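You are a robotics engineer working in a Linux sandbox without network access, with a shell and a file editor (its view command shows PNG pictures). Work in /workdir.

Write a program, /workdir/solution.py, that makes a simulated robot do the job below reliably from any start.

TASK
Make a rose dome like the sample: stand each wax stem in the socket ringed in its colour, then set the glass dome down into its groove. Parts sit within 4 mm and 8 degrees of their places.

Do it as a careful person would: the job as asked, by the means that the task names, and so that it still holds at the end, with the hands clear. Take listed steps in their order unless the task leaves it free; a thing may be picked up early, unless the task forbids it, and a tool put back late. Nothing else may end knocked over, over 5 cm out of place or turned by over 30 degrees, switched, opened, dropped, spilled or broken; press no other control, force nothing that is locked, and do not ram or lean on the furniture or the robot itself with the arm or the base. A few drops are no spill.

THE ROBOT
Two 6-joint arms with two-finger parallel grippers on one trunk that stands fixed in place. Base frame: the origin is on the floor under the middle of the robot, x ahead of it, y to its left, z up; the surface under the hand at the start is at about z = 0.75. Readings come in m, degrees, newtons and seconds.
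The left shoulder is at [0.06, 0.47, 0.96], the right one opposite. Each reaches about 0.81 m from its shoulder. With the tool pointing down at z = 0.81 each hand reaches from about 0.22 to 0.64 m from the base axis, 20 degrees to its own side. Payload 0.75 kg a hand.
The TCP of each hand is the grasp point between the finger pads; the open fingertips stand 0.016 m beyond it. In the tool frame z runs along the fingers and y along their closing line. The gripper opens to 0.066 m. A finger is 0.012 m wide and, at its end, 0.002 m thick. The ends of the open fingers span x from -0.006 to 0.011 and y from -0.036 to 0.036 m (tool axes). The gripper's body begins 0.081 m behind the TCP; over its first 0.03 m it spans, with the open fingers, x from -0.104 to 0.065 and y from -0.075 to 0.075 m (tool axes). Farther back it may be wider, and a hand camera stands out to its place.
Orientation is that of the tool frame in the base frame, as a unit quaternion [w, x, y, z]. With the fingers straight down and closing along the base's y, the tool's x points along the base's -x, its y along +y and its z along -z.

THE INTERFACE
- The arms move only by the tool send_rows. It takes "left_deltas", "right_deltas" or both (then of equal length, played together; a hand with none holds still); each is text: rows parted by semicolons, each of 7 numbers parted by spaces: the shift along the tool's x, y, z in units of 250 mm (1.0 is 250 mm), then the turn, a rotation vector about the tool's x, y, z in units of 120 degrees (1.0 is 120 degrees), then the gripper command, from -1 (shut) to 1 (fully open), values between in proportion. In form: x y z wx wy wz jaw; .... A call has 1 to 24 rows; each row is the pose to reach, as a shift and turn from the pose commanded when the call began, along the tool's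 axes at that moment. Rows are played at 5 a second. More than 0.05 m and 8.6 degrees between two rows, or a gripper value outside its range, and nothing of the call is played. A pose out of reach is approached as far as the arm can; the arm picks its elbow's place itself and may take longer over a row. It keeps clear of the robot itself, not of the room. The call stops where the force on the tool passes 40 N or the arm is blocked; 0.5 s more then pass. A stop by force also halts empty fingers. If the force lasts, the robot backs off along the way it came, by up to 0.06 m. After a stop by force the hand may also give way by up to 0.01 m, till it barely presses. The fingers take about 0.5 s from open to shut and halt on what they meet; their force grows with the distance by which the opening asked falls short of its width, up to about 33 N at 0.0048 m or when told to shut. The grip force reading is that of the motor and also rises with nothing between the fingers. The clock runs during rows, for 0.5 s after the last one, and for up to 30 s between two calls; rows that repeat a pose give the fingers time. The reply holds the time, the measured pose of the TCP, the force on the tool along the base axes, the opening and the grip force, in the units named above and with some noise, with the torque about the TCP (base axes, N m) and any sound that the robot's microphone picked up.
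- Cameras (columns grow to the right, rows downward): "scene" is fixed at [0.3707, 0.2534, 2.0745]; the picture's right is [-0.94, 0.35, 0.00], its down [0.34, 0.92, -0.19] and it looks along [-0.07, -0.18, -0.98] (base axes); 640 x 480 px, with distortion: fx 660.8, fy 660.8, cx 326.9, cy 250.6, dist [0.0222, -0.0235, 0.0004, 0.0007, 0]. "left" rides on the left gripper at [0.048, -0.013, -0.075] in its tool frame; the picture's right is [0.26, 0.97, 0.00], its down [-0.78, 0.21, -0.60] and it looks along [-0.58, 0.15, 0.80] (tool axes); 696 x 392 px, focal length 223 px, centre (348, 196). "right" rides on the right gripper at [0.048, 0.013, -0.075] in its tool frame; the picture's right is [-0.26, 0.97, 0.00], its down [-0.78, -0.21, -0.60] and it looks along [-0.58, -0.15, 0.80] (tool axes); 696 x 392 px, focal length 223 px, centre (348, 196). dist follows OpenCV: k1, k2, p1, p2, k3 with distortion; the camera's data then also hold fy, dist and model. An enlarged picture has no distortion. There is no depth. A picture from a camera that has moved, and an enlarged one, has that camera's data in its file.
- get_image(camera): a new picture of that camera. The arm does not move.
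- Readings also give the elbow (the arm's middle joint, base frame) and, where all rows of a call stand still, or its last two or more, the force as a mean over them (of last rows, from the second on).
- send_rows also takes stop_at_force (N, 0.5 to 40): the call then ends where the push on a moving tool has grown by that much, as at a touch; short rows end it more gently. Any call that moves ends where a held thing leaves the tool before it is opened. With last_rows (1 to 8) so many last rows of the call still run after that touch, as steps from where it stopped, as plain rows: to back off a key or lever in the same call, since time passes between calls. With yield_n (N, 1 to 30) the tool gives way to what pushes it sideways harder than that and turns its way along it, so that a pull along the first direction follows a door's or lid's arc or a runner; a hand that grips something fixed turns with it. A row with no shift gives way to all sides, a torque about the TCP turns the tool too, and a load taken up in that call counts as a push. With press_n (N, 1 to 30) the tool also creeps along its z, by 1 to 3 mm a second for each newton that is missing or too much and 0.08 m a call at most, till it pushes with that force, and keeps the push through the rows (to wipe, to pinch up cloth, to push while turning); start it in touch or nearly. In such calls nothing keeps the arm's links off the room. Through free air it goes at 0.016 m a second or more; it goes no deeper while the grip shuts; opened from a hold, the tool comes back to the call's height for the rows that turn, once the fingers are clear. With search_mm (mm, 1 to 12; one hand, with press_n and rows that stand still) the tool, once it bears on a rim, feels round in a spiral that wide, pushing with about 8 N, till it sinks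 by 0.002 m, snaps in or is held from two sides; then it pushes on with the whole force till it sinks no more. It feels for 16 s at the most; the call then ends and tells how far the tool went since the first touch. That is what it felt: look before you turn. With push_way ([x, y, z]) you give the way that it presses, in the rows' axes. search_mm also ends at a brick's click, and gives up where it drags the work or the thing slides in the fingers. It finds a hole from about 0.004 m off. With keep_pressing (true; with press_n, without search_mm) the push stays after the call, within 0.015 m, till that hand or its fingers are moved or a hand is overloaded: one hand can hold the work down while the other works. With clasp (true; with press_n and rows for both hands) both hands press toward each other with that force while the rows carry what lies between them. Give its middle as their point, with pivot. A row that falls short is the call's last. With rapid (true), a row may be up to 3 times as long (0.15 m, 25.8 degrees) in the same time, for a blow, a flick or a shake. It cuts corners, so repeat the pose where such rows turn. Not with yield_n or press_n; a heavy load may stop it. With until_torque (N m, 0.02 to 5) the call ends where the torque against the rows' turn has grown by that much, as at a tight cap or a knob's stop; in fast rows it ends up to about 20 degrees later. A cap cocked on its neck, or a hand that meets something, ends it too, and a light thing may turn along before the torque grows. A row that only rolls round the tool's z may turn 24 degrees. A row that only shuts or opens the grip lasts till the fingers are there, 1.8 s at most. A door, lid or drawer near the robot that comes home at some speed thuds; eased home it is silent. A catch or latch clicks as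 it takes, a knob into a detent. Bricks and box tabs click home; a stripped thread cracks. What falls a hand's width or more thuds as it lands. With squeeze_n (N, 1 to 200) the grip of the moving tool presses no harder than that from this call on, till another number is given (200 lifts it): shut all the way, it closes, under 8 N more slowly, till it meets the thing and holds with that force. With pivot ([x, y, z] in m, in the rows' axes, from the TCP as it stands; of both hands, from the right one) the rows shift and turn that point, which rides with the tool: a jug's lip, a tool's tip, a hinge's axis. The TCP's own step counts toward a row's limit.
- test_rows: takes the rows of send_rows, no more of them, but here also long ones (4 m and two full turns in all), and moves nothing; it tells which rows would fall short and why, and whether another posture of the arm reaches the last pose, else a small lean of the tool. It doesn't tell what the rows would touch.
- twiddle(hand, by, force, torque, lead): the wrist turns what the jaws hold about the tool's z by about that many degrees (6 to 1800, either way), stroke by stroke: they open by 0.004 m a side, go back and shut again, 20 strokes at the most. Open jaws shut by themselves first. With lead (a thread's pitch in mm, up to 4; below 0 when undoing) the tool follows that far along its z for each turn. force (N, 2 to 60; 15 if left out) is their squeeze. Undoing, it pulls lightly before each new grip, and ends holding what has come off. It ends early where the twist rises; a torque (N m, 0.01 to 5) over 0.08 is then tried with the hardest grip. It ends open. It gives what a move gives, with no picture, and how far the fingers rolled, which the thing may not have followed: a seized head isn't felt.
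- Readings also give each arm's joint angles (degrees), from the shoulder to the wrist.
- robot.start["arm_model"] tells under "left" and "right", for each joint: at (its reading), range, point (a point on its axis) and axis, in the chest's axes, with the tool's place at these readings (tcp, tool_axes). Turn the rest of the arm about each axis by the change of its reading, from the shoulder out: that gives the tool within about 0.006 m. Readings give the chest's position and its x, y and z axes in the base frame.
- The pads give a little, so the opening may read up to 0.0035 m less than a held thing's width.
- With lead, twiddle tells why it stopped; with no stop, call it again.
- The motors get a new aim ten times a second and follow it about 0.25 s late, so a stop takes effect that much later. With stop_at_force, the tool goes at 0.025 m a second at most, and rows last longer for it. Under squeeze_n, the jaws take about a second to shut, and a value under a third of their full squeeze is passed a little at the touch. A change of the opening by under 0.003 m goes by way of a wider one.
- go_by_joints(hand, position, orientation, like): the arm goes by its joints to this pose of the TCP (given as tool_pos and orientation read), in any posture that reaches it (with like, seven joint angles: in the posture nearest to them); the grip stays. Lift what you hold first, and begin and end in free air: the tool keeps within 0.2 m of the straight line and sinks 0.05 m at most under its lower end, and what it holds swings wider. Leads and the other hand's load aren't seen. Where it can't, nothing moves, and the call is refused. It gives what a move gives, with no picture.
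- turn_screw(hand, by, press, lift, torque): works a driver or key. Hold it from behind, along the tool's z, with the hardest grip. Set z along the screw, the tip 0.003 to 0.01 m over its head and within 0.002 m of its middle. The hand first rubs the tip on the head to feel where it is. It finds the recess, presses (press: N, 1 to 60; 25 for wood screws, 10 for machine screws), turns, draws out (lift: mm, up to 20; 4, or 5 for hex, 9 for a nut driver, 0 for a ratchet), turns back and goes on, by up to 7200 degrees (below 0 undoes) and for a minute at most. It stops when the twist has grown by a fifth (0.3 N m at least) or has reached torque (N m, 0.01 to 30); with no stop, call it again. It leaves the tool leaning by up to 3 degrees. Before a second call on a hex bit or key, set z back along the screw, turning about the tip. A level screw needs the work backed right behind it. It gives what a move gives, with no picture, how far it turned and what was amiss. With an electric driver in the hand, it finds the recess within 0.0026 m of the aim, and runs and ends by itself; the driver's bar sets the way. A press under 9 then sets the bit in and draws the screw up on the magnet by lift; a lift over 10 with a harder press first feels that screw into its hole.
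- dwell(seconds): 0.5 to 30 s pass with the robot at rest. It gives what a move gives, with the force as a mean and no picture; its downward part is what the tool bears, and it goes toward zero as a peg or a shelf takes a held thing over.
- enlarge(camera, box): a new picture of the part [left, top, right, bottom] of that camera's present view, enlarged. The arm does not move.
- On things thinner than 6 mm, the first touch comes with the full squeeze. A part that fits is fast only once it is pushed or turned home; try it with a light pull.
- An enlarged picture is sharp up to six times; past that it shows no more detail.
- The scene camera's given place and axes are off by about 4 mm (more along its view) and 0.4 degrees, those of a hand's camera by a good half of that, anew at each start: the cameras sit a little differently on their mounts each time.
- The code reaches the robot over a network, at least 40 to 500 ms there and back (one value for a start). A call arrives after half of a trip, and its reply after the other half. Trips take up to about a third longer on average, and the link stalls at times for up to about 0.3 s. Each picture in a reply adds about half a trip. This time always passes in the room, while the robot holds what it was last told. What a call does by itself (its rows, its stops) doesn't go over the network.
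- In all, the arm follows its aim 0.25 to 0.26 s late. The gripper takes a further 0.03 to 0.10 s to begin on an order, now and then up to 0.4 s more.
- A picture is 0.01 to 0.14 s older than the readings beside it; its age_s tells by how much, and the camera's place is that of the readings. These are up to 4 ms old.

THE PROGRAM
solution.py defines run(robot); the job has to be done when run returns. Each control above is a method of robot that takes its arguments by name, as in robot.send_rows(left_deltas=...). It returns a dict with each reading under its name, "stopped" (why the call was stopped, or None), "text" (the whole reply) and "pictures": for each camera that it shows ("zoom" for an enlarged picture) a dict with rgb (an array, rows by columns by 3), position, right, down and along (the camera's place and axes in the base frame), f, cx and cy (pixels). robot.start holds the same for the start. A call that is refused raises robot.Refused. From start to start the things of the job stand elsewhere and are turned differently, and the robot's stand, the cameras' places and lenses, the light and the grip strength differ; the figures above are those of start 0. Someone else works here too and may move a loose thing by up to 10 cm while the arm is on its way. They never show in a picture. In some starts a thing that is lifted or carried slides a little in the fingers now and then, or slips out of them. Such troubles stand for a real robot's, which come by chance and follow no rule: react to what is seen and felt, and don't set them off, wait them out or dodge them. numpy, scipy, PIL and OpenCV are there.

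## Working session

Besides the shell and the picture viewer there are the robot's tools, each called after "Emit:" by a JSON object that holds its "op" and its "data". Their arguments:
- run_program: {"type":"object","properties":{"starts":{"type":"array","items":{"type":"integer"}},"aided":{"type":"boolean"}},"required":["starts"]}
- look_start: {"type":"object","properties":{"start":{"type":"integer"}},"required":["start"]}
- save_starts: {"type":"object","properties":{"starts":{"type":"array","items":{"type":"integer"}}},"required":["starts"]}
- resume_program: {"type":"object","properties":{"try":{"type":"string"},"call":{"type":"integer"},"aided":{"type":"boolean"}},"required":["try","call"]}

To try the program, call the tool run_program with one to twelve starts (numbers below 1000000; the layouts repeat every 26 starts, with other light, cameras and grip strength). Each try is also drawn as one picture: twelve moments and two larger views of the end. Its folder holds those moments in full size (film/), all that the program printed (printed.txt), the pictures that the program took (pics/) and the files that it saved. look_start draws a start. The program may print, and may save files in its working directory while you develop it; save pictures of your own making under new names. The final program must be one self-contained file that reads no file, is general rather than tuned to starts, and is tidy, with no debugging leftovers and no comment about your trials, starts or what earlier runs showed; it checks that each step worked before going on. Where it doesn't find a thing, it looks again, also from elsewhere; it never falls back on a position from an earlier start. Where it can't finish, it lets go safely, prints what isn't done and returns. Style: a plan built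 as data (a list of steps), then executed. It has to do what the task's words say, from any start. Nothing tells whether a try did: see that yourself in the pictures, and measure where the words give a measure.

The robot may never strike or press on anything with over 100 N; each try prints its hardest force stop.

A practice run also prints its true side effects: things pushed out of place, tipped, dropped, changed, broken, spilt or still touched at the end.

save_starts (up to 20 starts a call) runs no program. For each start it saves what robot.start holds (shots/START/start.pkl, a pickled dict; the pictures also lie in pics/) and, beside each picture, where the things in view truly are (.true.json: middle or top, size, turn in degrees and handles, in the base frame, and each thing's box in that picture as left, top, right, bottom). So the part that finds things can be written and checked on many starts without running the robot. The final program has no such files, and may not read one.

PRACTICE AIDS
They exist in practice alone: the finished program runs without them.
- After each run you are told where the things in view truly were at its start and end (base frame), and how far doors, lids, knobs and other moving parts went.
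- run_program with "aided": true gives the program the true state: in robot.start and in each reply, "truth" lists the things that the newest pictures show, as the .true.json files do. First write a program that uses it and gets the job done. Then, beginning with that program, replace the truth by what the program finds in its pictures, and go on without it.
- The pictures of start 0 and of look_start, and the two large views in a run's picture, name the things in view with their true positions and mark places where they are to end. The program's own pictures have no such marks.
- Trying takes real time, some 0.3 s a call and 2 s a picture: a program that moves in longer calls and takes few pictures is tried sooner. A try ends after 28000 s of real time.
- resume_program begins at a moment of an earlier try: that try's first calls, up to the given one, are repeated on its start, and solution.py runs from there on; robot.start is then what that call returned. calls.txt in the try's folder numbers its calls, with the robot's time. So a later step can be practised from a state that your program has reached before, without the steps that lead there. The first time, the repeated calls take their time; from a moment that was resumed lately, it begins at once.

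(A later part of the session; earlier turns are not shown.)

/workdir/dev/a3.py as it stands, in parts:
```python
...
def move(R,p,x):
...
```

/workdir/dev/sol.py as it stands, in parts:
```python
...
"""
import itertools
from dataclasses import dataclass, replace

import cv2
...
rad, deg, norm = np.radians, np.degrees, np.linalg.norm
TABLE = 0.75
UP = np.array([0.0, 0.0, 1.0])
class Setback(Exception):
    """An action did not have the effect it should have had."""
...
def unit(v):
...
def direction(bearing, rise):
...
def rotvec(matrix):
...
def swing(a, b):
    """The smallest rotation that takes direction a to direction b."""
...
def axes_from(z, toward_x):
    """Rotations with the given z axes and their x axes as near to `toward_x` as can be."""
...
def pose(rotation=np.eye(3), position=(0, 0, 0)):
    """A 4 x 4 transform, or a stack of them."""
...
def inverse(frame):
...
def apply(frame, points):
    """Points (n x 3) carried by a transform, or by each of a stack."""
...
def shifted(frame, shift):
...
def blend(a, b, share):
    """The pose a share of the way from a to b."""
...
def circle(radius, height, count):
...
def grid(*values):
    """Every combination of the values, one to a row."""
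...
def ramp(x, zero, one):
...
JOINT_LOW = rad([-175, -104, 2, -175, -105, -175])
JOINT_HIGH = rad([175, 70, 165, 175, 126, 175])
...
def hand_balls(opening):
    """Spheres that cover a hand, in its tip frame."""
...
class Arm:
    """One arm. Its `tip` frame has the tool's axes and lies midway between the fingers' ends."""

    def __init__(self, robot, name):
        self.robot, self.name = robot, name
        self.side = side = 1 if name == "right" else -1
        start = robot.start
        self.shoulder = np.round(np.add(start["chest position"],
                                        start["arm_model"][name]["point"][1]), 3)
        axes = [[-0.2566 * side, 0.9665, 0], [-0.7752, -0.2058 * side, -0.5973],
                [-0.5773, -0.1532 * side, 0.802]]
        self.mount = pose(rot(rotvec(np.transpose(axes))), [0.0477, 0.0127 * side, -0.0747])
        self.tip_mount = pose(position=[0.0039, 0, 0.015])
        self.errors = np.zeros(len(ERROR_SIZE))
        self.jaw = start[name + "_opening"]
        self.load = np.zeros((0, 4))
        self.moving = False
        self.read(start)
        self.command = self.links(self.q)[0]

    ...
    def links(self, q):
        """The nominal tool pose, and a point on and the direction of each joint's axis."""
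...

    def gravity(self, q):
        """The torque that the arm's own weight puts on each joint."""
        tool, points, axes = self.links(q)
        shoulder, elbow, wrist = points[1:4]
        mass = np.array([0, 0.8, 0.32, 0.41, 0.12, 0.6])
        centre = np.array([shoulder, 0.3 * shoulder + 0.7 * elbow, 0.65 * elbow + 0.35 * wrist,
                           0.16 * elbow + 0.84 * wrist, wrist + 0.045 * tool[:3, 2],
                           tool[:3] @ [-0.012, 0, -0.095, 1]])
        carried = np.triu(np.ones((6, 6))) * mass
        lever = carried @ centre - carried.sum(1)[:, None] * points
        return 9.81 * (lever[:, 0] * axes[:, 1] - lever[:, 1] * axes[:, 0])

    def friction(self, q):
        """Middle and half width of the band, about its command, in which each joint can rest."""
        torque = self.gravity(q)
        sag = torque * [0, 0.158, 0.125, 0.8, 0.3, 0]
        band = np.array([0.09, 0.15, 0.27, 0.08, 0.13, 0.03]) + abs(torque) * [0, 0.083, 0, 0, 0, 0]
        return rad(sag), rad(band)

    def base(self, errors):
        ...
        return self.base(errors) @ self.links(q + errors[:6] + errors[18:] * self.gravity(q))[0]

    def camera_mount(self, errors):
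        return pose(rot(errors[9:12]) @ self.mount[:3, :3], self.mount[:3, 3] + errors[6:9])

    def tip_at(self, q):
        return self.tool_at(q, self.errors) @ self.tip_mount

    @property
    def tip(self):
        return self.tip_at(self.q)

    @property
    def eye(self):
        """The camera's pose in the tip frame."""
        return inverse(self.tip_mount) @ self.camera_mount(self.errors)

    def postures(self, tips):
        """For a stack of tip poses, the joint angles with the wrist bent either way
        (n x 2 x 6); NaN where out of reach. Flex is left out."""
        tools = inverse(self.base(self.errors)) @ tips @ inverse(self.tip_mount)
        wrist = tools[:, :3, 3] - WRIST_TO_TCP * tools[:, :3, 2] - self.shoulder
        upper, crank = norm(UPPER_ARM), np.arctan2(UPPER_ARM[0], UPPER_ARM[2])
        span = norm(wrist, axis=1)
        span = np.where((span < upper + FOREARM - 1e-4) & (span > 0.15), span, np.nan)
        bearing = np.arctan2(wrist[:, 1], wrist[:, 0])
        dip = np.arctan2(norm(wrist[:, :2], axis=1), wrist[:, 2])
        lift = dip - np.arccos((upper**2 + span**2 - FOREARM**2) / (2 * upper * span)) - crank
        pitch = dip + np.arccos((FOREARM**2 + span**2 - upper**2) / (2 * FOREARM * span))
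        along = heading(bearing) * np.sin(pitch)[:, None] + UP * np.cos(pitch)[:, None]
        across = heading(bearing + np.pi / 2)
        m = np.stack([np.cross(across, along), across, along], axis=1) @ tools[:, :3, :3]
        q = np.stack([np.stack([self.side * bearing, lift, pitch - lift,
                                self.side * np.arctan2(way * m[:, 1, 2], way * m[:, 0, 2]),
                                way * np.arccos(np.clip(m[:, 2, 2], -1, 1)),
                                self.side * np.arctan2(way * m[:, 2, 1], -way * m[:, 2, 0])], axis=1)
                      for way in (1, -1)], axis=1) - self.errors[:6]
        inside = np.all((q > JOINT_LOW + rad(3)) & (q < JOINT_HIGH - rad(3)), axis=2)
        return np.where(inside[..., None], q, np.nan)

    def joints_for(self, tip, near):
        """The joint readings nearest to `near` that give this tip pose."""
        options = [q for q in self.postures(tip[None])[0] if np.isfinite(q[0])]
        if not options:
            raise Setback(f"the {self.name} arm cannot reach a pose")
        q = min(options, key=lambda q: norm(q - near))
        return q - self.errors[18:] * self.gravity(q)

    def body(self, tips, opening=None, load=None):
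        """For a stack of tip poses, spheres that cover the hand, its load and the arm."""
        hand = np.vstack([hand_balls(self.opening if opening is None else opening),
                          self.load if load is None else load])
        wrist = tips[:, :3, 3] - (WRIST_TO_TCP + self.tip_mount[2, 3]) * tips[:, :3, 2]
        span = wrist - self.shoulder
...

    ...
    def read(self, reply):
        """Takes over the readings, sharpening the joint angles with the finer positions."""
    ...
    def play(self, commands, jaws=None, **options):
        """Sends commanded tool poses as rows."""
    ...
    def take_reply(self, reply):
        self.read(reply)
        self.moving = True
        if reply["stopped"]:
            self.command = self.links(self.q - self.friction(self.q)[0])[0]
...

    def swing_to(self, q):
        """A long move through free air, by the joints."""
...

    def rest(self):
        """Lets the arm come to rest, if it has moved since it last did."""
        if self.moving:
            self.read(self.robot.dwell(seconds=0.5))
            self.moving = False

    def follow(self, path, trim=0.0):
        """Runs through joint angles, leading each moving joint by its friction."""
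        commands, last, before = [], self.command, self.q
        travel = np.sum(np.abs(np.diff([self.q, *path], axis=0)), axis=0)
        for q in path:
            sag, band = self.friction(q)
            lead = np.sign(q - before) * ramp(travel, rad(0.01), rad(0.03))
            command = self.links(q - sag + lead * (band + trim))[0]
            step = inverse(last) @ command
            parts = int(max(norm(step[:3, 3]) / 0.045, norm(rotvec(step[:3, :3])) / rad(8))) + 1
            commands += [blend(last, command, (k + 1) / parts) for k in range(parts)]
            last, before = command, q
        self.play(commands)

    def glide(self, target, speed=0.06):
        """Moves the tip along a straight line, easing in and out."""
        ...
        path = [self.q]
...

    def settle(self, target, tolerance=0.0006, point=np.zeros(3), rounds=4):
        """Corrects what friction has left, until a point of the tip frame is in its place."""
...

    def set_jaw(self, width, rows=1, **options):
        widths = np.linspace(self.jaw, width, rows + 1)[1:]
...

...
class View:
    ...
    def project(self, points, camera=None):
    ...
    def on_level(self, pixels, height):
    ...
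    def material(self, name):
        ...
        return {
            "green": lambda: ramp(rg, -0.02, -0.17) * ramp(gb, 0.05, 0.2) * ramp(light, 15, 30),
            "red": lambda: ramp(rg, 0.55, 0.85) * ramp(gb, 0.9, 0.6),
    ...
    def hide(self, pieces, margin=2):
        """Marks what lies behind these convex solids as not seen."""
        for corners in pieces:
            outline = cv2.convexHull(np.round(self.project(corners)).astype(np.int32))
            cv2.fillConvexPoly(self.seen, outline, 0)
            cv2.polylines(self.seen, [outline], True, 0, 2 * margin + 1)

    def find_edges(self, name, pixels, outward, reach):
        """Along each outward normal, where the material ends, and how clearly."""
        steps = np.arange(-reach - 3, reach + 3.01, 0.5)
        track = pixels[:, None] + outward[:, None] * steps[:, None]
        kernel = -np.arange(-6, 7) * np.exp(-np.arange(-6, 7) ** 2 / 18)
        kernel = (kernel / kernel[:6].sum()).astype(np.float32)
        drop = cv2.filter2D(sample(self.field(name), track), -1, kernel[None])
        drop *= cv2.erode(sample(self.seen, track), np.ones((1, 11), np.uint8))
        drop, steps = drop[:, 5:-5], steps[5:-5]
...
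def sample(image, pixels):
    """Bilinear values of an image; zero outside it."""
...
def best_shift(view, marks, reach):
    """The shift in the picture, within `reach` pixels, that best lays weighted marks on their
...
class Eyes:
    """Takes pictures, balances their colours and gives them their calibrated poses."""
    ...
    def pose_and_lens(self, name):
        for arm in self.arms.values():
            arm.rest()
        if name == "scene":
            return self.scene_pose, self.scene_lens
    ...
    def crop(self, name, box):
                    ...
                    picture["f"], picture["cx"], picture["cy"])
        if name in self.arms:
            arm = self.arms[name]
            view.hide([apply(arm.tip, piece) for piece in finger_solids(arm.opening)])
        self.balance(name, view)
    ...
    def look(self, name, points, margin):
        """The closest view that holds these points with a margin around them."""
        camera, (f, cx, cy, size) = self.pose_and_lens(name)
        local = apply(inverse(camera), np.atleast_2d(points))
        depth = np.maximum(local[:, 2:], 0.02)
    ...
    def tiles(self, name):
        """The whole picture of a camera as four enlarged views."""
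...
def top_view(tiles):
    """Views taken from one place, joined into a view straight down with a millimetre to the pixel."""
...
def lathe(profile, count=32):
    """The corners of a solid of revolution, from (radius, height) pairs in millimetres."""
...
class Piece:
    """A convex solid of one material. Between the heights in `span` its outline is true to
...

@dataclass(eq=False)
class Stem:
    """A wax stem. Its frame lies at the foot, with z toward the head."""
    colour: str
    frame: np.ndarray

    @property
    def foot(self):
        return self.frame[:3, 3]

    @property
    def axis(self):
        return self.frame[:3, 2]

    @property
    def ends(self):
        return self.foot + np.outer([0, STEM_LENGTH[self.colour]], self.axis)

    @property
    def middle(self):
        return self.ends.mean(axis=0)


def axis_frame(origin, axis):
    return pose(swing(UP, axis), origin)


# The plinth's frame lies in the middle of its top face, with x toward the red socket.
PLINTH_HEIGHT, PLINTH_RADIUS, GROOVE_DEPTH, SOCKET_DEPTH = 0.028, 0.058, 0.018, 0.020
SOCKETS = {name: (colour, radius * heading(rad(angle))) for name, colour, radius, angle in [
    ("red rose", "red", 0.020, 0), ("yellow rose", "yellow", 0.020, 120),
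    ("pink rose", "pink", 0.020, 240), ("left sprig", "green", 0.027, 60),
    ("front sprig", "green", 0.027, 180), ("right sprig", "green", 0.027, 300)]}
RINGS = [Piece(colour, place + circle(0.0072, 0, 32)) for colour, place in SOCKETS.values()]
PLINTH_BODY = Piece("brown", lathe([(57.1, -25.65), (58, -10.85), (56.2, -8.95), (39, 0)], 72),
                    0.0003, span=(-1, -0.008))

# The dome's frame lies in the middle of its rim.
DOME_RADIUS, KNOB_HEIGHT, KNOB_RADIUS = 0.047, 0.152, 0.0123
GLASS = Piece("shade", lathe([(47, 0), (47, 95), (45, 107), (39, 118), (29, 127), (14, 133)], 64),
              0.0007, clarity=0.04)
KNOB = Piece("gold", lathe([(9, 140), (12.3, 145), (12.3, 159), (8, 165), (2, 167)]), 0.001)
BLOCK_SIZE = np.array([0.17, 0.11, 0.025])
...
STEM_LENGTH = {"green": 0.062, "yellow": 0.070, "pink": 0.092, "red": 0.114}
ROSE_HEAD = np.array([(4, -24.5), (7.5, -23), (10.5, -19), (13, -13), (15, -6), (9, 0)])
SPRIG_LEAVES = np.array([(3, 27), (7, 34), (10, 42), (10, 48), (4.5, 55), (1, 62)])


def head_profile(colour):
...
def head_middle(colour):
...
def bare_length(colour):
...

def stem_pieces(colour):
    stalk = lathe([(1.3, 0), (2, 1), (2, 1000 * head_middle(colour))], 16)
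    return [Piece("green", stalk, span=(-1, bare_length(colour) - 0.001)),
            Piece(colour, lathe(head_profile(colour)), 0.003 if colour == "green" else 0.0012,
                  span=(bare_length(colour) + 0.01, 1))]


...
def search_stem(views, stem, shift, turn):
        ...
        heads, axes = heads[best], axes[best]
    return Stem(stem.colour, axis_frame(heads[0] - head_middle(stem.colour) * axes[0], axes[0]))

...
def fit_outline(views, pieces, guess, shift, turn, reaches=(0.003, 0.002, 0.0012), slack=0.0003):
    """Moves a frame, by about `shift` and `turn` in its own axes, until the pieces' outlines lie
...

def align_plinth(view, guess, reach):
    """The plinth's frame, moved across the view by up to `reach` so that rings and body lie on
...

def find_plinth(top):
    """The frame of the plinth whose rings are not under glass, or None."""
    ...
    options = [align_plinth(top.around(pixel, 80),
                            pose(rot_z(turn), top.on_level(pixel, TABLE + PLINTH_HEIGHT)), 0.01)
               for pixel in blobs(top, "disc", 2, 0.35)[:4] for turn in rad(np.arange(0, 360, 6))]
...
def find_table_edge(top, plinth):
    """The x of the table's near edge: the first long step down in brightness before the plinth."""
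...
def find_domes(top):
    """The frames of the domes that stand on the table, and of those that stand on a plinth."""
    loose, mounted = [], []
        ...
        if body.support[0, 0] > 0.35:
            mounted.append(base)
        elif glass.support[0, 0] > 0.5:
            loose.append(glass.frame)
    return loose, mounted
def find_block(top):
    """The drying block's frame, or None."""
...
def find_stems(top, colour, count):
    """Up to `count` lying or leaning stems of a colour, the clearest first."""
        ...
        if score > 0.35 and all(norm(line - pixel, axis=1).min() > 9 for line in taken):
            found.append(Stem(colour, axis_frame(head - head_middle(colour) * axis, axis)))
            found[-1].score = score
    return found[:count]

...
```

View /workdir/dev/m.png

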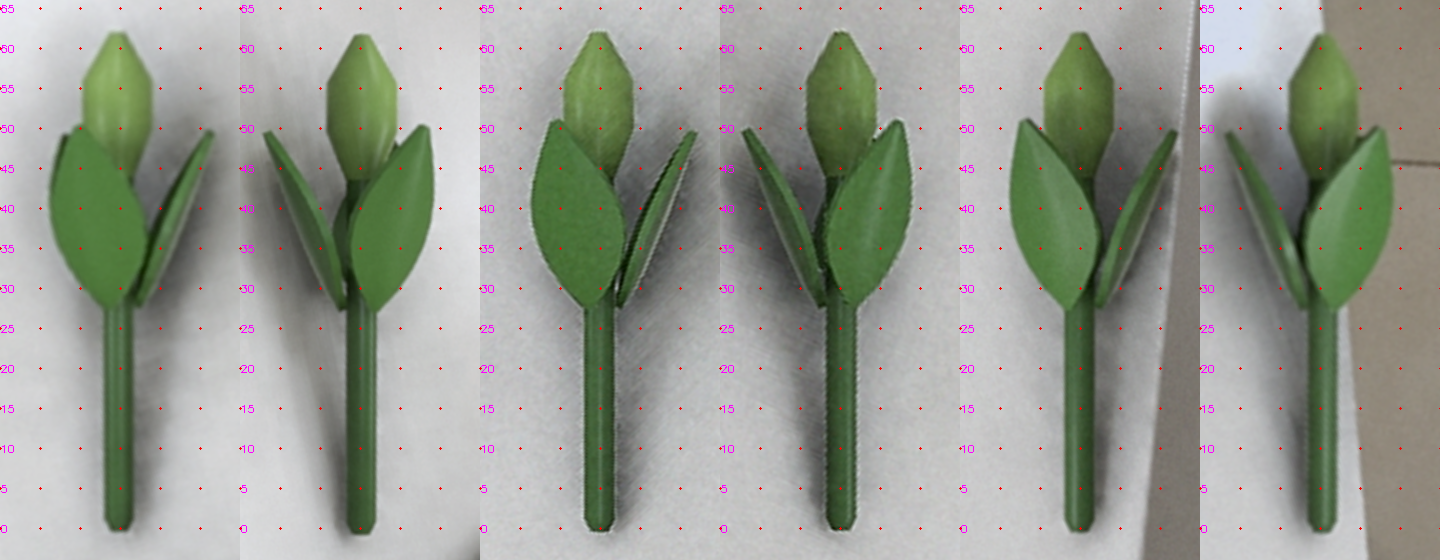

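```bash
cd /workdir && cat > dev/ed.py <<'E'
import glob
def sub(part,old,new,count=1):
    p=glob.glob('/workdir/src/%s*.py'%part)[0]; s=open(p).read()
    assert s.count(old)>=1,(p,old[:70]); assert count!=1 or s.count(old)==1,('many',p,old[:70])
    open(p,'w').write(s.replace(old,new))
def cut(part,start,end,new):
    p=glob.glob('/workdir/src/%s*.py'%part)[0]; s=open(p).read()
    assert s.count(start)==1,(p,start,s.count(start)); i=s.index(start); j=len(s) if end is None else s.index(end,i+1)
    open(p,'w').write(s[:i]+new+s[j:])
E
python3 - <<'E'
exec(open('/workdir/dev/ed.py').read())
sub('20','[0.0039, 0, 0.015]','[0.0039, 0, 0.016]')
sub('20','''        self.load = np.zeros((0, 4))
        self.moving = False
''','''        self.held = None
        self.claimed = []
''')
sub('20','''    """One arm. Its `tip` frame has the tool's axes and lies midway between the fingers' ends."""
''','''    """One arm. Its `tip` frame has the tool's axes and lies midway between the fingers' ends.
    `held` is the part in the fingers, in that frame; `claimed` lists tip poses still to come."""
''')
cut('20','    def gravity(self, q):','    def friction','''    def gravity(self, q):
        """The torque that the weight of the arm and its load puts on each joint."""
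        tool, points, axes = self.links(q)
        shoulder, elbow, wrist = points[1:4]
        mass = np.array([0, 0.8, 0.32, 0.41, 0.12, 0.6, self.held.mass if self.held else 0])
        centre = np.array([shoulder, 0.3 * shoulder + 0.7 * elbow, 0.65 * elbow + 0.35 * wrist,
                           0.16 * elbow + 0.84 * wrist, wrist + 0.045 * tool[:3, 2],
                           tool[:3] @ [-0.012, 0, -0.095, 1], tool[:3, 3]])
        carried = np.triu(np.ones((6, 7))) * mass
        lever = carried @ centre - carried.sum(1)[:, None] * points
        return 9.81 * (lever[:, 0] * axes[:, 1] - lever[:, 1] * axes[:, 0])

''')
sub('20','''    @property
    def eye(self):''','''    @property
    def carried(self):
        """The held part, in the base frame."""
        return replace(self.held, frame=self.tip @ self.held.frame)

    @property
    def eye(self):''')
cut('20','    def body(self, tips','        wrist = tips','''    def body(self, tips, opening=None):
        """For a stack of tip poses, spheres that cover the arm and the hand: as it is, with
        its load, or else empty and opened so far."""
        hand = hand_balls(self.opening if opening is None else opening)
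        if self.held and opening is None:
            hand = np.vstack([hand, self.held.balls])
''')
sub('20','''        self.read(reply)
        self.moving = True
''','''        self.read(reply)
''')
cut('20','    def rest(self):','    def glide','''    def rest(self):
        self.read(self.robot.dwell(seconds=0.5))

    def follow(self, path):
        """Runs through joint angles, leading each moving joint by its friction."""
        commands, last, before = [], self.command, self.q
        travel = np.sum(np.abs(np.diff([self.q, *path], axis=0)), axis=0)
        for q in path:
            sag, band = self.friction(q)
            lead = np.sign(q - before) * ramp(travel, rad(0.01), rad(0.03))
            command = self.links(q - sag + lead * band)[0]
            step = inverse(last) @ command
            parts = int(max(norm(step[:3, 3]) / 0.045, norm(rotvec(step[:3, :3])) / rad(8))) + 1
            commands += [blend(last, command, (k + 1) / parts) for k in range(parts)]
            last, before = command, q
        self.play(commands)

''')
cut('20','    def settle(','    def set_jaw','''    def settle(self, target, tolerance, rounds=3):
        """Takes up what friction has left of a move."""
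        for _ in range(rounds):
            if norm((self.tip - target)[:3, 3] * [1, 1, 0.6]) < tolerance:
                return
            sag, band = self.friction(self.q)
            aim = self.joints_for(self.command @ self.tip_mount, self.q, 0 * self.errors)
            gap = 0.8 * (self.joints_for(target, self.q) - self.q)
            slack = np.maximum(0.8 * band - np.sign(gap) * (aim + sag - self.q), 0)
            command = self.links(aim + gap + np.sign(gap) * slack * ramp(abs(gap), rad(0.01), rad(0.05)))[0]
            self.play([blend(self.command, command, 0.7), command, command])

''')
sub('20','    def postures(self, tips):','    def postures(self, tips, errors=None):')
sub('20','''        tools = inverse(self.base(self.errors)) @ tips''','''        errors = self.errors if errors is None else errors
        tools = inverse(self.base(errors)) @ tips''')
sub('20','for way in (1, -1)], axis=1) - self.errors[:6]','for way in (1, -1)], axis=1) - errors[:6]')
sub('20','def joints_for(self, tip, near):','def joints_for(self, tip, near, errors=None):')
sub('20','''        options = [q for q in self.postures(tip[None])[0]''','''        errors = self.errors if errors is None else errors
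        options = [q for q in self.postures(tip[None], errors)[0]''')
sub('20','return q - self.errors[18:] * self.gravity(q)','return q - errors[18:] * self.gravity(q)')

sub('30','* ramp(light, 15, 30),','* ramp(light, 8, 18),')
sub('30','''        for corners in pieces:
            outline = cv2.convexHull(np.round(self.project(corners)).astype(np.int32))
            cv2.fillConvexPoly(self.seen, outline, 0)
            cv2.polylines(self.seen, [outline], True, 0, 2 * margin + 1)
''','''        for corners in pieces:
            if np.min((corners - self.origin) @ self.camera[:3, 2]) > 0.005:
                hull = cv2.convexHull(np.round(self.project(corners)).astype(np.int32))
                cv2.fillConvexPoly(self.seen, hull, 0)
                cv2.polylines(self.seen, [hull], True, 0, 2 * margin + 1)

    def hiding(self, parts, margin=4):
        """A copy of the view in which these parts are hidden."""
        view = copy(self)
        view.seen = self.seen.copy()
        view.hide([solid for part in parts for solid in part.solids], margin)
        return view
''')
sub('10','import itertools\n','import itertools\nfrom copy import copy\n')
sub('30','''        for arm in self.arms.values():
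            arm.rest()
        if name''','''        if name''')
sub('30','''        if name in self.arms:
            arm = self.arms[name]
            view.hide(''','''        for arm in self.arms.values():
            view.hide(''')
sub('30','''        camera, (f, cx, cy, size) = self.pose_and_lens(name)
''','''        self.arms[name].rest()
        camera, (f, cx, cy, size) = self.pose_and_lens(name)
''')

cut('40','@dataclass(eq=False)\nclass Stem','def axis_frame','')
sub('40','''def stem_pieces(colour):
    stalk = lathe([(1.3, 0), (2, 1), (2, 1000 * head_middle(colour))], 16)
    return [Piece("green", stalk, span=(-1, bare_length(colour) - 0.001)),
            Piece(colour, lathe(head_profile(colour)), 0.003 if colour == "green" else 0.0012,
                  span=(bare_length(colour) + 0.01, 1))]
''','''@dataclass(eq=False)
class Part:
    """Something to be handled. Its frame lies at its foot, with z toward its top."""
    frame: np.ndarray

    @property
    def foot(self):
        return self.frame[:3, 3]

    @property
    def axis(self):
        return self.frame[:3, 2]

    @property
    def ends(self):
        return self.foot + np.outer([0, self.length], self.axis)

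    @property
    def middle(self):
        return self.ends.mean(axis=0)


class Dome(Part):
    length, mass, pieces = 0.167, 0.15, [GLASS, KNOB]

    @property
    def solids(self):
        return [apply(self.frame, piece.corners) for piece in self.pieces]

    @property
    def balls(self):
        shell = lathe([(37, height) for height in range(10, 116, 15)] + [(22, 124), (3, 157)], 14)
        return balls(apply(self.frame, shell), 0.012)


@dataclass(eq=False)
class Stem(Part):
    colour: str
    mass = 0.0

    @property
    def length(self):
        return STEM_LENGTH[self.colour]

    @property
    def pieces(self):
        """The stalk and the head."""
        bare = bare_length(self.colour)
        stalk = Piece("green", lathe([(1.2, 0), (1.85, 1.5), (1.85, 1000 * bare + 10)], 16),
                      span=(-1, bare - 0.001))
        if self.colour == "green":
            return [stalk, Piece("green", lathe(SPRIG_BUD), 0.0003, span=(0.051, 1))]
        return [stalk, Piece(self.colour, lathe(head_profile(self.colour)), 0.0012, span=(bare + 0.01, 1))]

    @property
    def solids(self):
        return [apply(self.frame, corners)
                for corners in (self.pieces[0].corners, lathe(head_profile(self.colour) * [1.15, 1]))]

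    @property
    def balls(self):
        radius, height = np.vstack([(2, 0), (2, 1000 * bare_length(self.colour)),
                                    head_profile(self.colour)]).T / 1000
        along = np.arange(0.002, self.length - 0.005, 0.003)
        size = np.minimum(0.93 * np.interp(along, height, radius), self.length + 0.005 - along)
        return balls(self.foot + np.outer(along, self.axis), size)
''')
sub('40','(4.5, 55), (1, 62)])\n','(4.5, 55), (1, 62)])\nSPRIG_BUD = [(2.4, 44), (4.3, 50), (4.3, 55.5), (0.9, 62)]\n')
sub('40','return Stem(stem.colour, axis_frame(heads[0] - head_middle(stem.colour) * axes[0], axes[0]))','return replace(stem, frame=axis_frame(heads[0] - head_middle(stem.colour) * axes[0], axes[0]))')
cut('40','def align_plinth(',None,'''def standing_stem(plinth, name):
    colour, place = SOCKETS[name]
    return Stem(plinth @ pose(position=place - SOCKET_DEPTH * UP), colour)


def align_plinth(view, guess, planted, reach):
    """The plinth's frame, moved across the view by up to `reach` so that its body, the free rings
    and the heads of the planted stems lie on their colours, and a score for that."""
    def marks(material, points, weight):
        return material, view.project(apply(guess, points)), weight

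    scale = view.scale(guess[:3, 3])
    spots = [marks(colour, place + circle(0.0055, (name in planted) * (head_middle(colour) - SOCKET_DEPTH), 10),
                   1 / 6) for name, (colour, place) in SOCKETS.items()]
    shift, score = best_shift(view, spots + [marks("brown", circle(0.053, -0.009, 24), 0.5)], reach * scale)
    return shifted(guess, view.camera[:3, :2] @ shift / scale), score
''')
sub('50','def find_plinth(top):','def find_plinth(top, planted):')
sub('50','TABLE + PLINTH_HEIGHT)), 0.01)','TABLE + PLINTH_HEIGHT)), planted, 0.01)')
sub('50','''            found.append(Stem(colour, axis_frame(head - head_middle(colour) * axis, axis)))
            found[-1].score = score
''','''            found.append(Stem(axis_frame(head - head_middle(colour) * axis, axis), colour))
''')
sub('50','mounted.append(base)','mounted.append(Dome(base))')
sub('50','loose.append(glass.frame)','loose.append(Dome(glass.frame))')
sub('50','"""The frames of the domes that stand on the table, and of those that stand on a plinth."""','"""The domes that stand on the table, and those that stand on a plinth."""')
E
cat > src/60_rig.py <<'E'


# ---------------------------------------------------------------- the bench

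WORK_DEPTH, CLUTTER_HEIGHT = 0.365, 0.115
DECK_FRONT, DECK_TOP = 0.185, 0.84


def beyond(*excess):
    """Signed distance to a box or cylinder, from how far points are past each of its bounds."""
    excess = np.stack(excess)
    return norm(np.maximum(excess, 0), axis=0) + np.minimum(excess.max(axis=0), 0)


def distance_to_balls(points, spheres):
    """Distance to a cluster of spheres; only a lower bound for points far from it."""
    distance = np.full(points.shape[:-1], np.inf)
    for group in np.array_split(spheres, len(spheres) // 40 + 1):
        middle = group[:, :3].mean(axis=0)
        gaps = norm(points - middle, axis=-1) - np.max(norm(group[:, :3] - middle, axis=1) + group[:, 3])
        near = gaps < 0.1
        gaps[near] = np.min(cdist(points[near], group[:, :3]) - group[:, 3], axis=1)
        distance = np.minimum(distance, gaps)
    return distance


def gap_between(spheres, others):
    """The clearance between each set of spheres and some other spheres."""
    return np.min(distance_to_balls(spheres[..., :3], others) - spheres[..., 3], axis=-1)


class Bench:
    """Where everything on the table stands. All beyond the work strip counts as clutter."""

    def __init__(self):
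        self.plinth = self.edge = self.dome = self.block = None
        self.samples = []
        self.loose = []
        self.planted = set()

    def socket(self, name):
        return apply(self.plinth, SOCKETS[name][1][None])[0]

    def standing(self, without=()):
        return [standing_stem(self.plinth, name) for name in self.planted if name not in without]

    def missing(self, colour):
        """How many stems of a colour are neither planted nor known to lie somewhere."""
        return (sum(ring == colour for ring, _ in SOCKETS.values())
                - sum(stem.colour == colour for stem in self.loose + self.standing()))

    def above_table(self, points):
        return beyond(points[..., 2] - TABLE, self.edge - 0.004 - points[..., 0])

    def distance(self, points, without=()):
        """From points to the nearest thing on the table, leaving out the parts and names given."""
        def cylinder(middle, radius, top):
            offset = points - middle
            return beyond(np.hypot(offset[..., 0], offset[..., 1]) - radius, offset[..., 2] - top)

        ahead, height = self.edge + WORK_DEPTH - points[..., 0], points[..., 2] - TABLE
        gaps = [beyond(ahead, height - CLUTTER_HEIGHT),
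                beyond(points[..., 0] - DECK_FRONT, points[..., 2] - DECK_TOP)]
        if "plinth" not in without:
            gaps += [cylinder(self.plinth[:3, 3], PLINTH_RADIUS, -0.009), cylinder(self.plinth[:3, 3], 0.04, 0)]
        for dome in [self.dome, *self.samples]:
            if dome and dome not in without:
                gaps += [cylinder(dome.foot, DOME_RADIUS + 0.003, 0.13), cylinder(dome.foot, 0.017, 0.17)]
        gaps += [cylinder(sample.foot, 0.08, 0.025) for sample in self.samples]
        if self.block is not None:
            local = abs(apply(inverse(self.block), points))
            gaps.append(beyond(*np.moveaxis(local - BLOCK_SIZE * [0.5, 0.5, 1], -1, 0)))
        gaps += [distance_to_balls(points, stem.balls)
                 for stem in self.loose + self.standing(without) if stem not in without]
        return np.min(gaps, axis=0)

    def room(self, spheres, without=(), table=True):
        """The clearance of each set of spheres."""
        gaps = self.distance(spheres[..., :3], without)
        if table:
            gaps = np.minimum(gaps, self.above_table(spheres[..., :3]))
        return np.min(gaps - spheres[..., 3], axis=-1)

    def read_fixtures(self, top):
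        """Takes the domes, the plinth, the table's edge and the block from a top view."""
        loose, mounted = find_domes(top)
        self.dome = self.dome or next(iter(loose), None)
        self.samples = self.samples or mounted
        plinth = find_plinth(top.hiding(self.samples), self.planted)
        if plinth is not None and (self.plinth is None or norm((plinth - self.plinth)[:3, 3]) > 0.004):
            self.plinth = plinth
        if self.plinth is None:
            raise Setback("the plinth is not to be seen")
        if self.edge is None:
            self.edge = find_table_edge(top, self.plinth)
        depth = top.on_level(grid([0], range(len(top.seen))), TABLE)[:, 0] - self.edge
        top.seen[(depth < -0.05) | (depth > WORK_DEPTH + 0.03)] = 0
        if self.block is None:
            self.block = find_block(top)

    def read_stems(self, top):
        """Adds the stems that a top view shows and that are still missing."""
        top = top.hiding(self.samples)
        top.hide(self.dome.solids[1:] if self.dome else [], 4)
        top.hide([apply(self.plinth, ring.corners) for ring in RINGS], 1)
        for colour in "red", "yellow", "pink", "green":
            if self.missing(colour):
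                self.loose += find_stems(top.hiding(self.loose + self.standing(), 2), colour,
                                         self.missing(colour))


# ---------------------------------------------------------------- moving and looking

PARKED = rad([-35, -25, 100, 0, 105, 0])


def awkwardness(q):
    """A cost for postures near a joint's end, a straight wrist or a straight elbow."""
    ends = np.minimum(q - JOINT_LOW, JOINT_HIGH - q)
    cost = (np.sum(ramp(ends, rad(12), 0) ** 2, axis=-1) + 3 * ramp(abs(q[..., 4]), rad(28), rad(8)) ** 2
            + 2 * ramp(q[..., 2], rad(45), rad(15)) ** 2)
    return np.nan_to_num(cost, nan=np.inf)


class Rig:
    """The two arms, the cameras and what is known of the bench."""

    def __init__(self, robot):
        self.arms = [Arm(robot, "left"), Arm(robot, "right")]
        self.eyes = Eyes(robot, {arm.name: arm for arm in self.arms})
        self.bench = Bench()
        self.random = np.random.default_rng(0)

    def other(self, arm):
        return self.arms[arm is self.arms[0]]

    def apart(self, arm, spheres):
        """The clearance between each set of spheres and the other arm."""
        other = self.other(arm)
        return gap_between(spheres, np.vstack(other.body(np.array([other.tip, *other.claimed]))))

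    def room(self, arm, tips):
        spheres = arm.body(tips)
        return np.minimum(self.bench.room(spheres), self.apart(arm, spheres) - 0.015)

    def room_on_way(self, arm, stops):
        path = [q for a, b in zip(stops, stops[1:])
                for q in np.linspace(a, b, int(np.max(abs(b - a) * [3, 3, 3, 1, 1, 1]) / rad(5)) + 2)]
        return self.room(arm, np.array([arm.tip_at(q) for q in path]))

    def detours(self, start, goal):
        """Ever wider ways from one posture to another, as lists of stops."""
        def raised(q, angle):
            return q - rad([0, angle, 0, 0, 0, 0])

        yield []
        for first, second in (6, 6), (0, 12), (12, 0), (12, 12), (0, 26), (26, 0), (26, 26), (42, 42):
            yield [raised(q, angle) for q, angle in ((start, first), (goal, second)) if angle]
        for _ in range(15):
            middle = raised((start + goal) / 2, 30) + rad(20) * self.random.normal(size=6)
            yield [raised(start, 15), np.clip(middle, JOINT_LOW + 0.5, JOINT_HIGH - 0.3), raised(goal, 15)]

    def find_way(self, arm, goal, margin=0.025):
        """The stops of a way to a posture that keeps clear of everything, or None."""
        best, least = None, 0.7 * margin
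        for stops in self.detours(arm.q, goal):
            room = self.room_on_way(arm, [arm.q, *stops, goal])
            lack = min(margin, room[0] - 0.002, room[-1] - 0.002) - room.min()
            if lack < least and room.min() > min(0.003, room[0] - 0.002):
                best, least = [arm.q, *stops, goal], lack
            if least <= 0:
                break
        return best

    def travel(self, arm, goals, margin=0.025):
        """Brings an arm to the first of some postures to which there is a way."""
        way = next(filter(None, (self.find_way(arm, goal, margin) for goal in np.atleast_2d(goals))), None)
        if way is None:
            raise Setback(f"there is no free way for the {arm.name} arm")
        for a, b in zip(way, way[1:]):
            legs = int(np.max(abs(b - a) / rad([75, 50, 50, 90, 70, 180]))) + 1
            for q in np.linspace(a, b, legs + 1)[1:]:
                arm.swing_to(q)

    def park(self, arm):
        if np.max(abs(arm.q - PARKED)) > rad(5):
            self.travel(arm, PARKED, 0.04)

    def viewpoints(self, arm, target, distances, count=5000):
        """Random postures in which the hand's camera looks past the fingers at a target: joint
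        angles, tip poses and the directions from the target to the camera."""
        sides = direction(self.random.uniform(0, 2 * np.pi, count),
                          np.arcsin(self.random.uniform(0.2, 1, count)))
        gaze = swing(unit([0.028, 0, 0] - arm.eye[:3, 3]), UP)
        axes = axes_from(-sides, self.random.normal(size=(count, 3))) @ gaze
        tips = pose(axes, target + sides * self.random.uniform(*distances, (count, 1)) - axes @ arm.eye[:3, 3])
        q = arm.postures(tips)
        rows, ways = np.nonzero(awkwardness(q) < 1.2)
        return q[rows, ways], tips[rows], sides[rows]

    def watch(self, arm, points, cost, distances=(0.17, 0.3), without=()):
        """Takes a hand's camera to a free view of some points, from the side that costs least."""
        target = points.mean(axis=0)
        q, tips, sides = self.viewpoints(arm, target, distances)
        cameras = (tips @ arm.eye)[:, :3, 3]
        costs = (cost(sides) + 0.3 * awkwardness(q) + 0.08 * norm(q - arm.q, axis=1)
                 + 2 * norm(cameras - target, axis=1))
        checked = np.full(len(q), np.inf)
        for rows in np.array_split(np.argsort(costs), len(q) // 150 + 1):
            if not len(rows) or np.sum(checked < costs[rows[0]]) >= 8:
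                break
            sight = balls(np.concatenate([np.linspace(point, cameras[rows], 50, axis=1)[:, 1:]
                                          for point in points], axis=1), 0)
            free = np.minimum(self.bench.room(sight, without, table=False), self.apart(arm, sight))
            room = self.room(arm, tips[rows])
            checked[rows] = np.where(room > 0.02, costs[rows] + 2 * ramp(free, 0.003, -0.003)
                                     + ramp(room, 0.05, 0), np.inf)
        best = np.argsort(checked)[[0, 1, 3, 7, 15, 30]]
        self.travel(arm, q[best[np.isfinite(checked[best])]])

    def sight_plinth(self, arm, reach, tilt=0.0):
        """A hand camera's view of the plinth, and the plinth's frame as it shows there."""
        bench = self.bench
        view = self.eyes.look(arm.name, apply(bench.plinth, PLINTH_BODY.corners), 0.005 + reach)
        frame, _ = align_plinth(view, bench.plinth, bench.planted, reach)
        view = view.hiding([standing_stem(frame, name) for name in bench.planted]
                           + [hand.carried for hand in self.arms if isinstance(hand.held, Stem)])
        shift, turn = min(reach / 3, 0.01), np.array([tilt, tilt, 0.08])
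        frame = fit_outline([view], RINGS, frame, shift, turn, (0.005, 0.003), 0).frame
        fit = fit_outline([view], RINGS + [PLINTH_BODY], frame, shift, turn, (0.005, 0.003, 0.0015, 0.001), 0)
        if fit.support.sum() < (3.5 if tilt else 1.8):
            raise Setback("the plinth is not where it was seen")
        return view, fit.frame


def clear_the_view(rig):
    """Raises both arms and swings them out to the sides."""
    for arm in rig.arms:
        arm.swing_to(np.concatenate([arm.q[:1], PARKED[1:5], arm.q[5:]]))
    for arm in rig.arms:
        arm.swing_to(PARKED)


def survey(rig):
    """Finds everything that is not yet planted in the scene camera's picture."""
    bench = rig.bench
    top = top_view(rig.eyes.tiles("scene"))
    bench.dome, bench.block, bench.samples, bench.loose = None, None, [], []
    bench.read_fixtures(top)
    bench.read_stems(top)


def calibrate(rig, arm, count=10):
    """Shows a hand's camera the plinth from many postures and fits the arm's errors to that."""
    q, tips, sides = rig.viewpoints(arm, rig.bench.plinth[:3, 3], (0.17, 0.33), 1200)
    q, tips = q[sides[:, 2] > 0.6], tips[sides[:, 2] > 0.6]
    room = np.concatenate([rig.room(arm, part) for part in np.array_split(tips, 6)])
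    sightings, visited = [], []
    while len(sightings) < count and len(visited) < len(sightings) + 5:
        margin = 0.075 if len(sightings) < 2 else 0.055 if len(sightings) < 4 else 0.035
        novelty = np.min([norm((q - other) / q.std(axis=0), axis=1) for other in visited] or [0], axis=0)
        visited.append(q[np.argmax(novelty - 0.4 * norm(q - arm.q, axis=1) - 1000 * np.maximum(margin - room, 0))])
        with suppress(Setback):
            rig.travel(arm, visited[-1], margin)
            view, frame = rig.sight_plinth(arm, 0.05 if len(sightings) < 3 else 0.02, tilt=0.08)
            sightings.append((arm.q, inverse(view.camera) @ frame))
            misses = arm.calibrate(sightings, rig.bench.plinth)
    if len(sightings) < count or np.sort(misses)[-2] > 0.0012:
        raise Setback(f"the {arm.name} camera's views of the plinth do not agree")
    rig.park(arm)
E
python3 - <<'E'
exec(open('/workdir/dev/ed.py').read())
sub('10','from copy import copy\n','from contextlib import suppress\nfrom copy import copy\n')
E
grep -n "finger\|def " dev/b2.py | head; cat dev/b2.py
```

```text
exec(open('/workdir/dev/t.py').read())
import time
ims=[]
for n in (0,1,3,4,5,6,7,8,9,10,11):
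    r=Replay(f'runs/006_start{n}'); r.n=5; truth=sum((e[2].get('truth',[]) for e in r.log),[])+shot_truth(n)+[dict(name='sample',centre=[0,0,0])]
    e=Eyes(r,{}); t=time.time(); v=top_view(e.tiles('scene')); im=show(v)
    pl=find_plinth(v); off=pl[:3,3]-true(truth,'plinth')[0]['centre']; off[2]=0
    edge=find_table_edge(v,pl); 
    x=v.on_level(np.stack([np.zeros(720),np.arange(720)],1),TABLE)[:,0]
    v.seen[(x<edge-.04)|(x>edge+.37)]=0
    lo,mo=find_domes(v)
    sv=v.seen.copy(); v.seen[x<edge]=0; bl=find_block(v); v.seen=sv
    print(n,'off',off*1000,'yaw',deg(rotvec(pl[:3,:3])[2]).round(1),'edge',round(edge-pl[0,3],3),'dome',[(f[:2,3]-off[:2]-true(truth,'glass')[0]['centre'][:2])*1000 for f in lo],'sample',[(f[:2,3]-off[:2]-true(truth,'sample')[0]['centre'][:2])*1000 for f in mo],'block',(bl[0][:2,3]-off[:2]-true(truth,'block')[0]['centre'][:2])*1000,bl[1]*2000)
    draw(im,v,RINGS+[PLINTH_BODY],pl)
    for f in lo+mo: draw(im,v,[GLASS,KNOB],f)
    v.hide([apply(f,KNOB.corners) for f in lo+mo]+[apply(f,GLASS.corners) for f in mo]+[apply(pl,p.corners) for p in RINGS])
    for c in ('red','yellow','pink','green'):
        k=3 if c=='green' else 1
        S=find_stems(v,c,k+1)
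        print('   ',c,[(round(s.score,2),round(1000*min(norm(s.middle-off-t['centre']) for t in true(truth,NAMES[c])))) for s in S],end='')
        for s in S[:k]: draw(im,v,stem_pieces(c),s.frame); v.hide([apply(s.frame,stem_pieces(c)[1].corners)])
    print(' %.1fs'%(time.time()-t))
    ims.append(im[150:,100:1100])
mont('dev/m.png',2,ims[2:4]+ims[6:10],.9)
```

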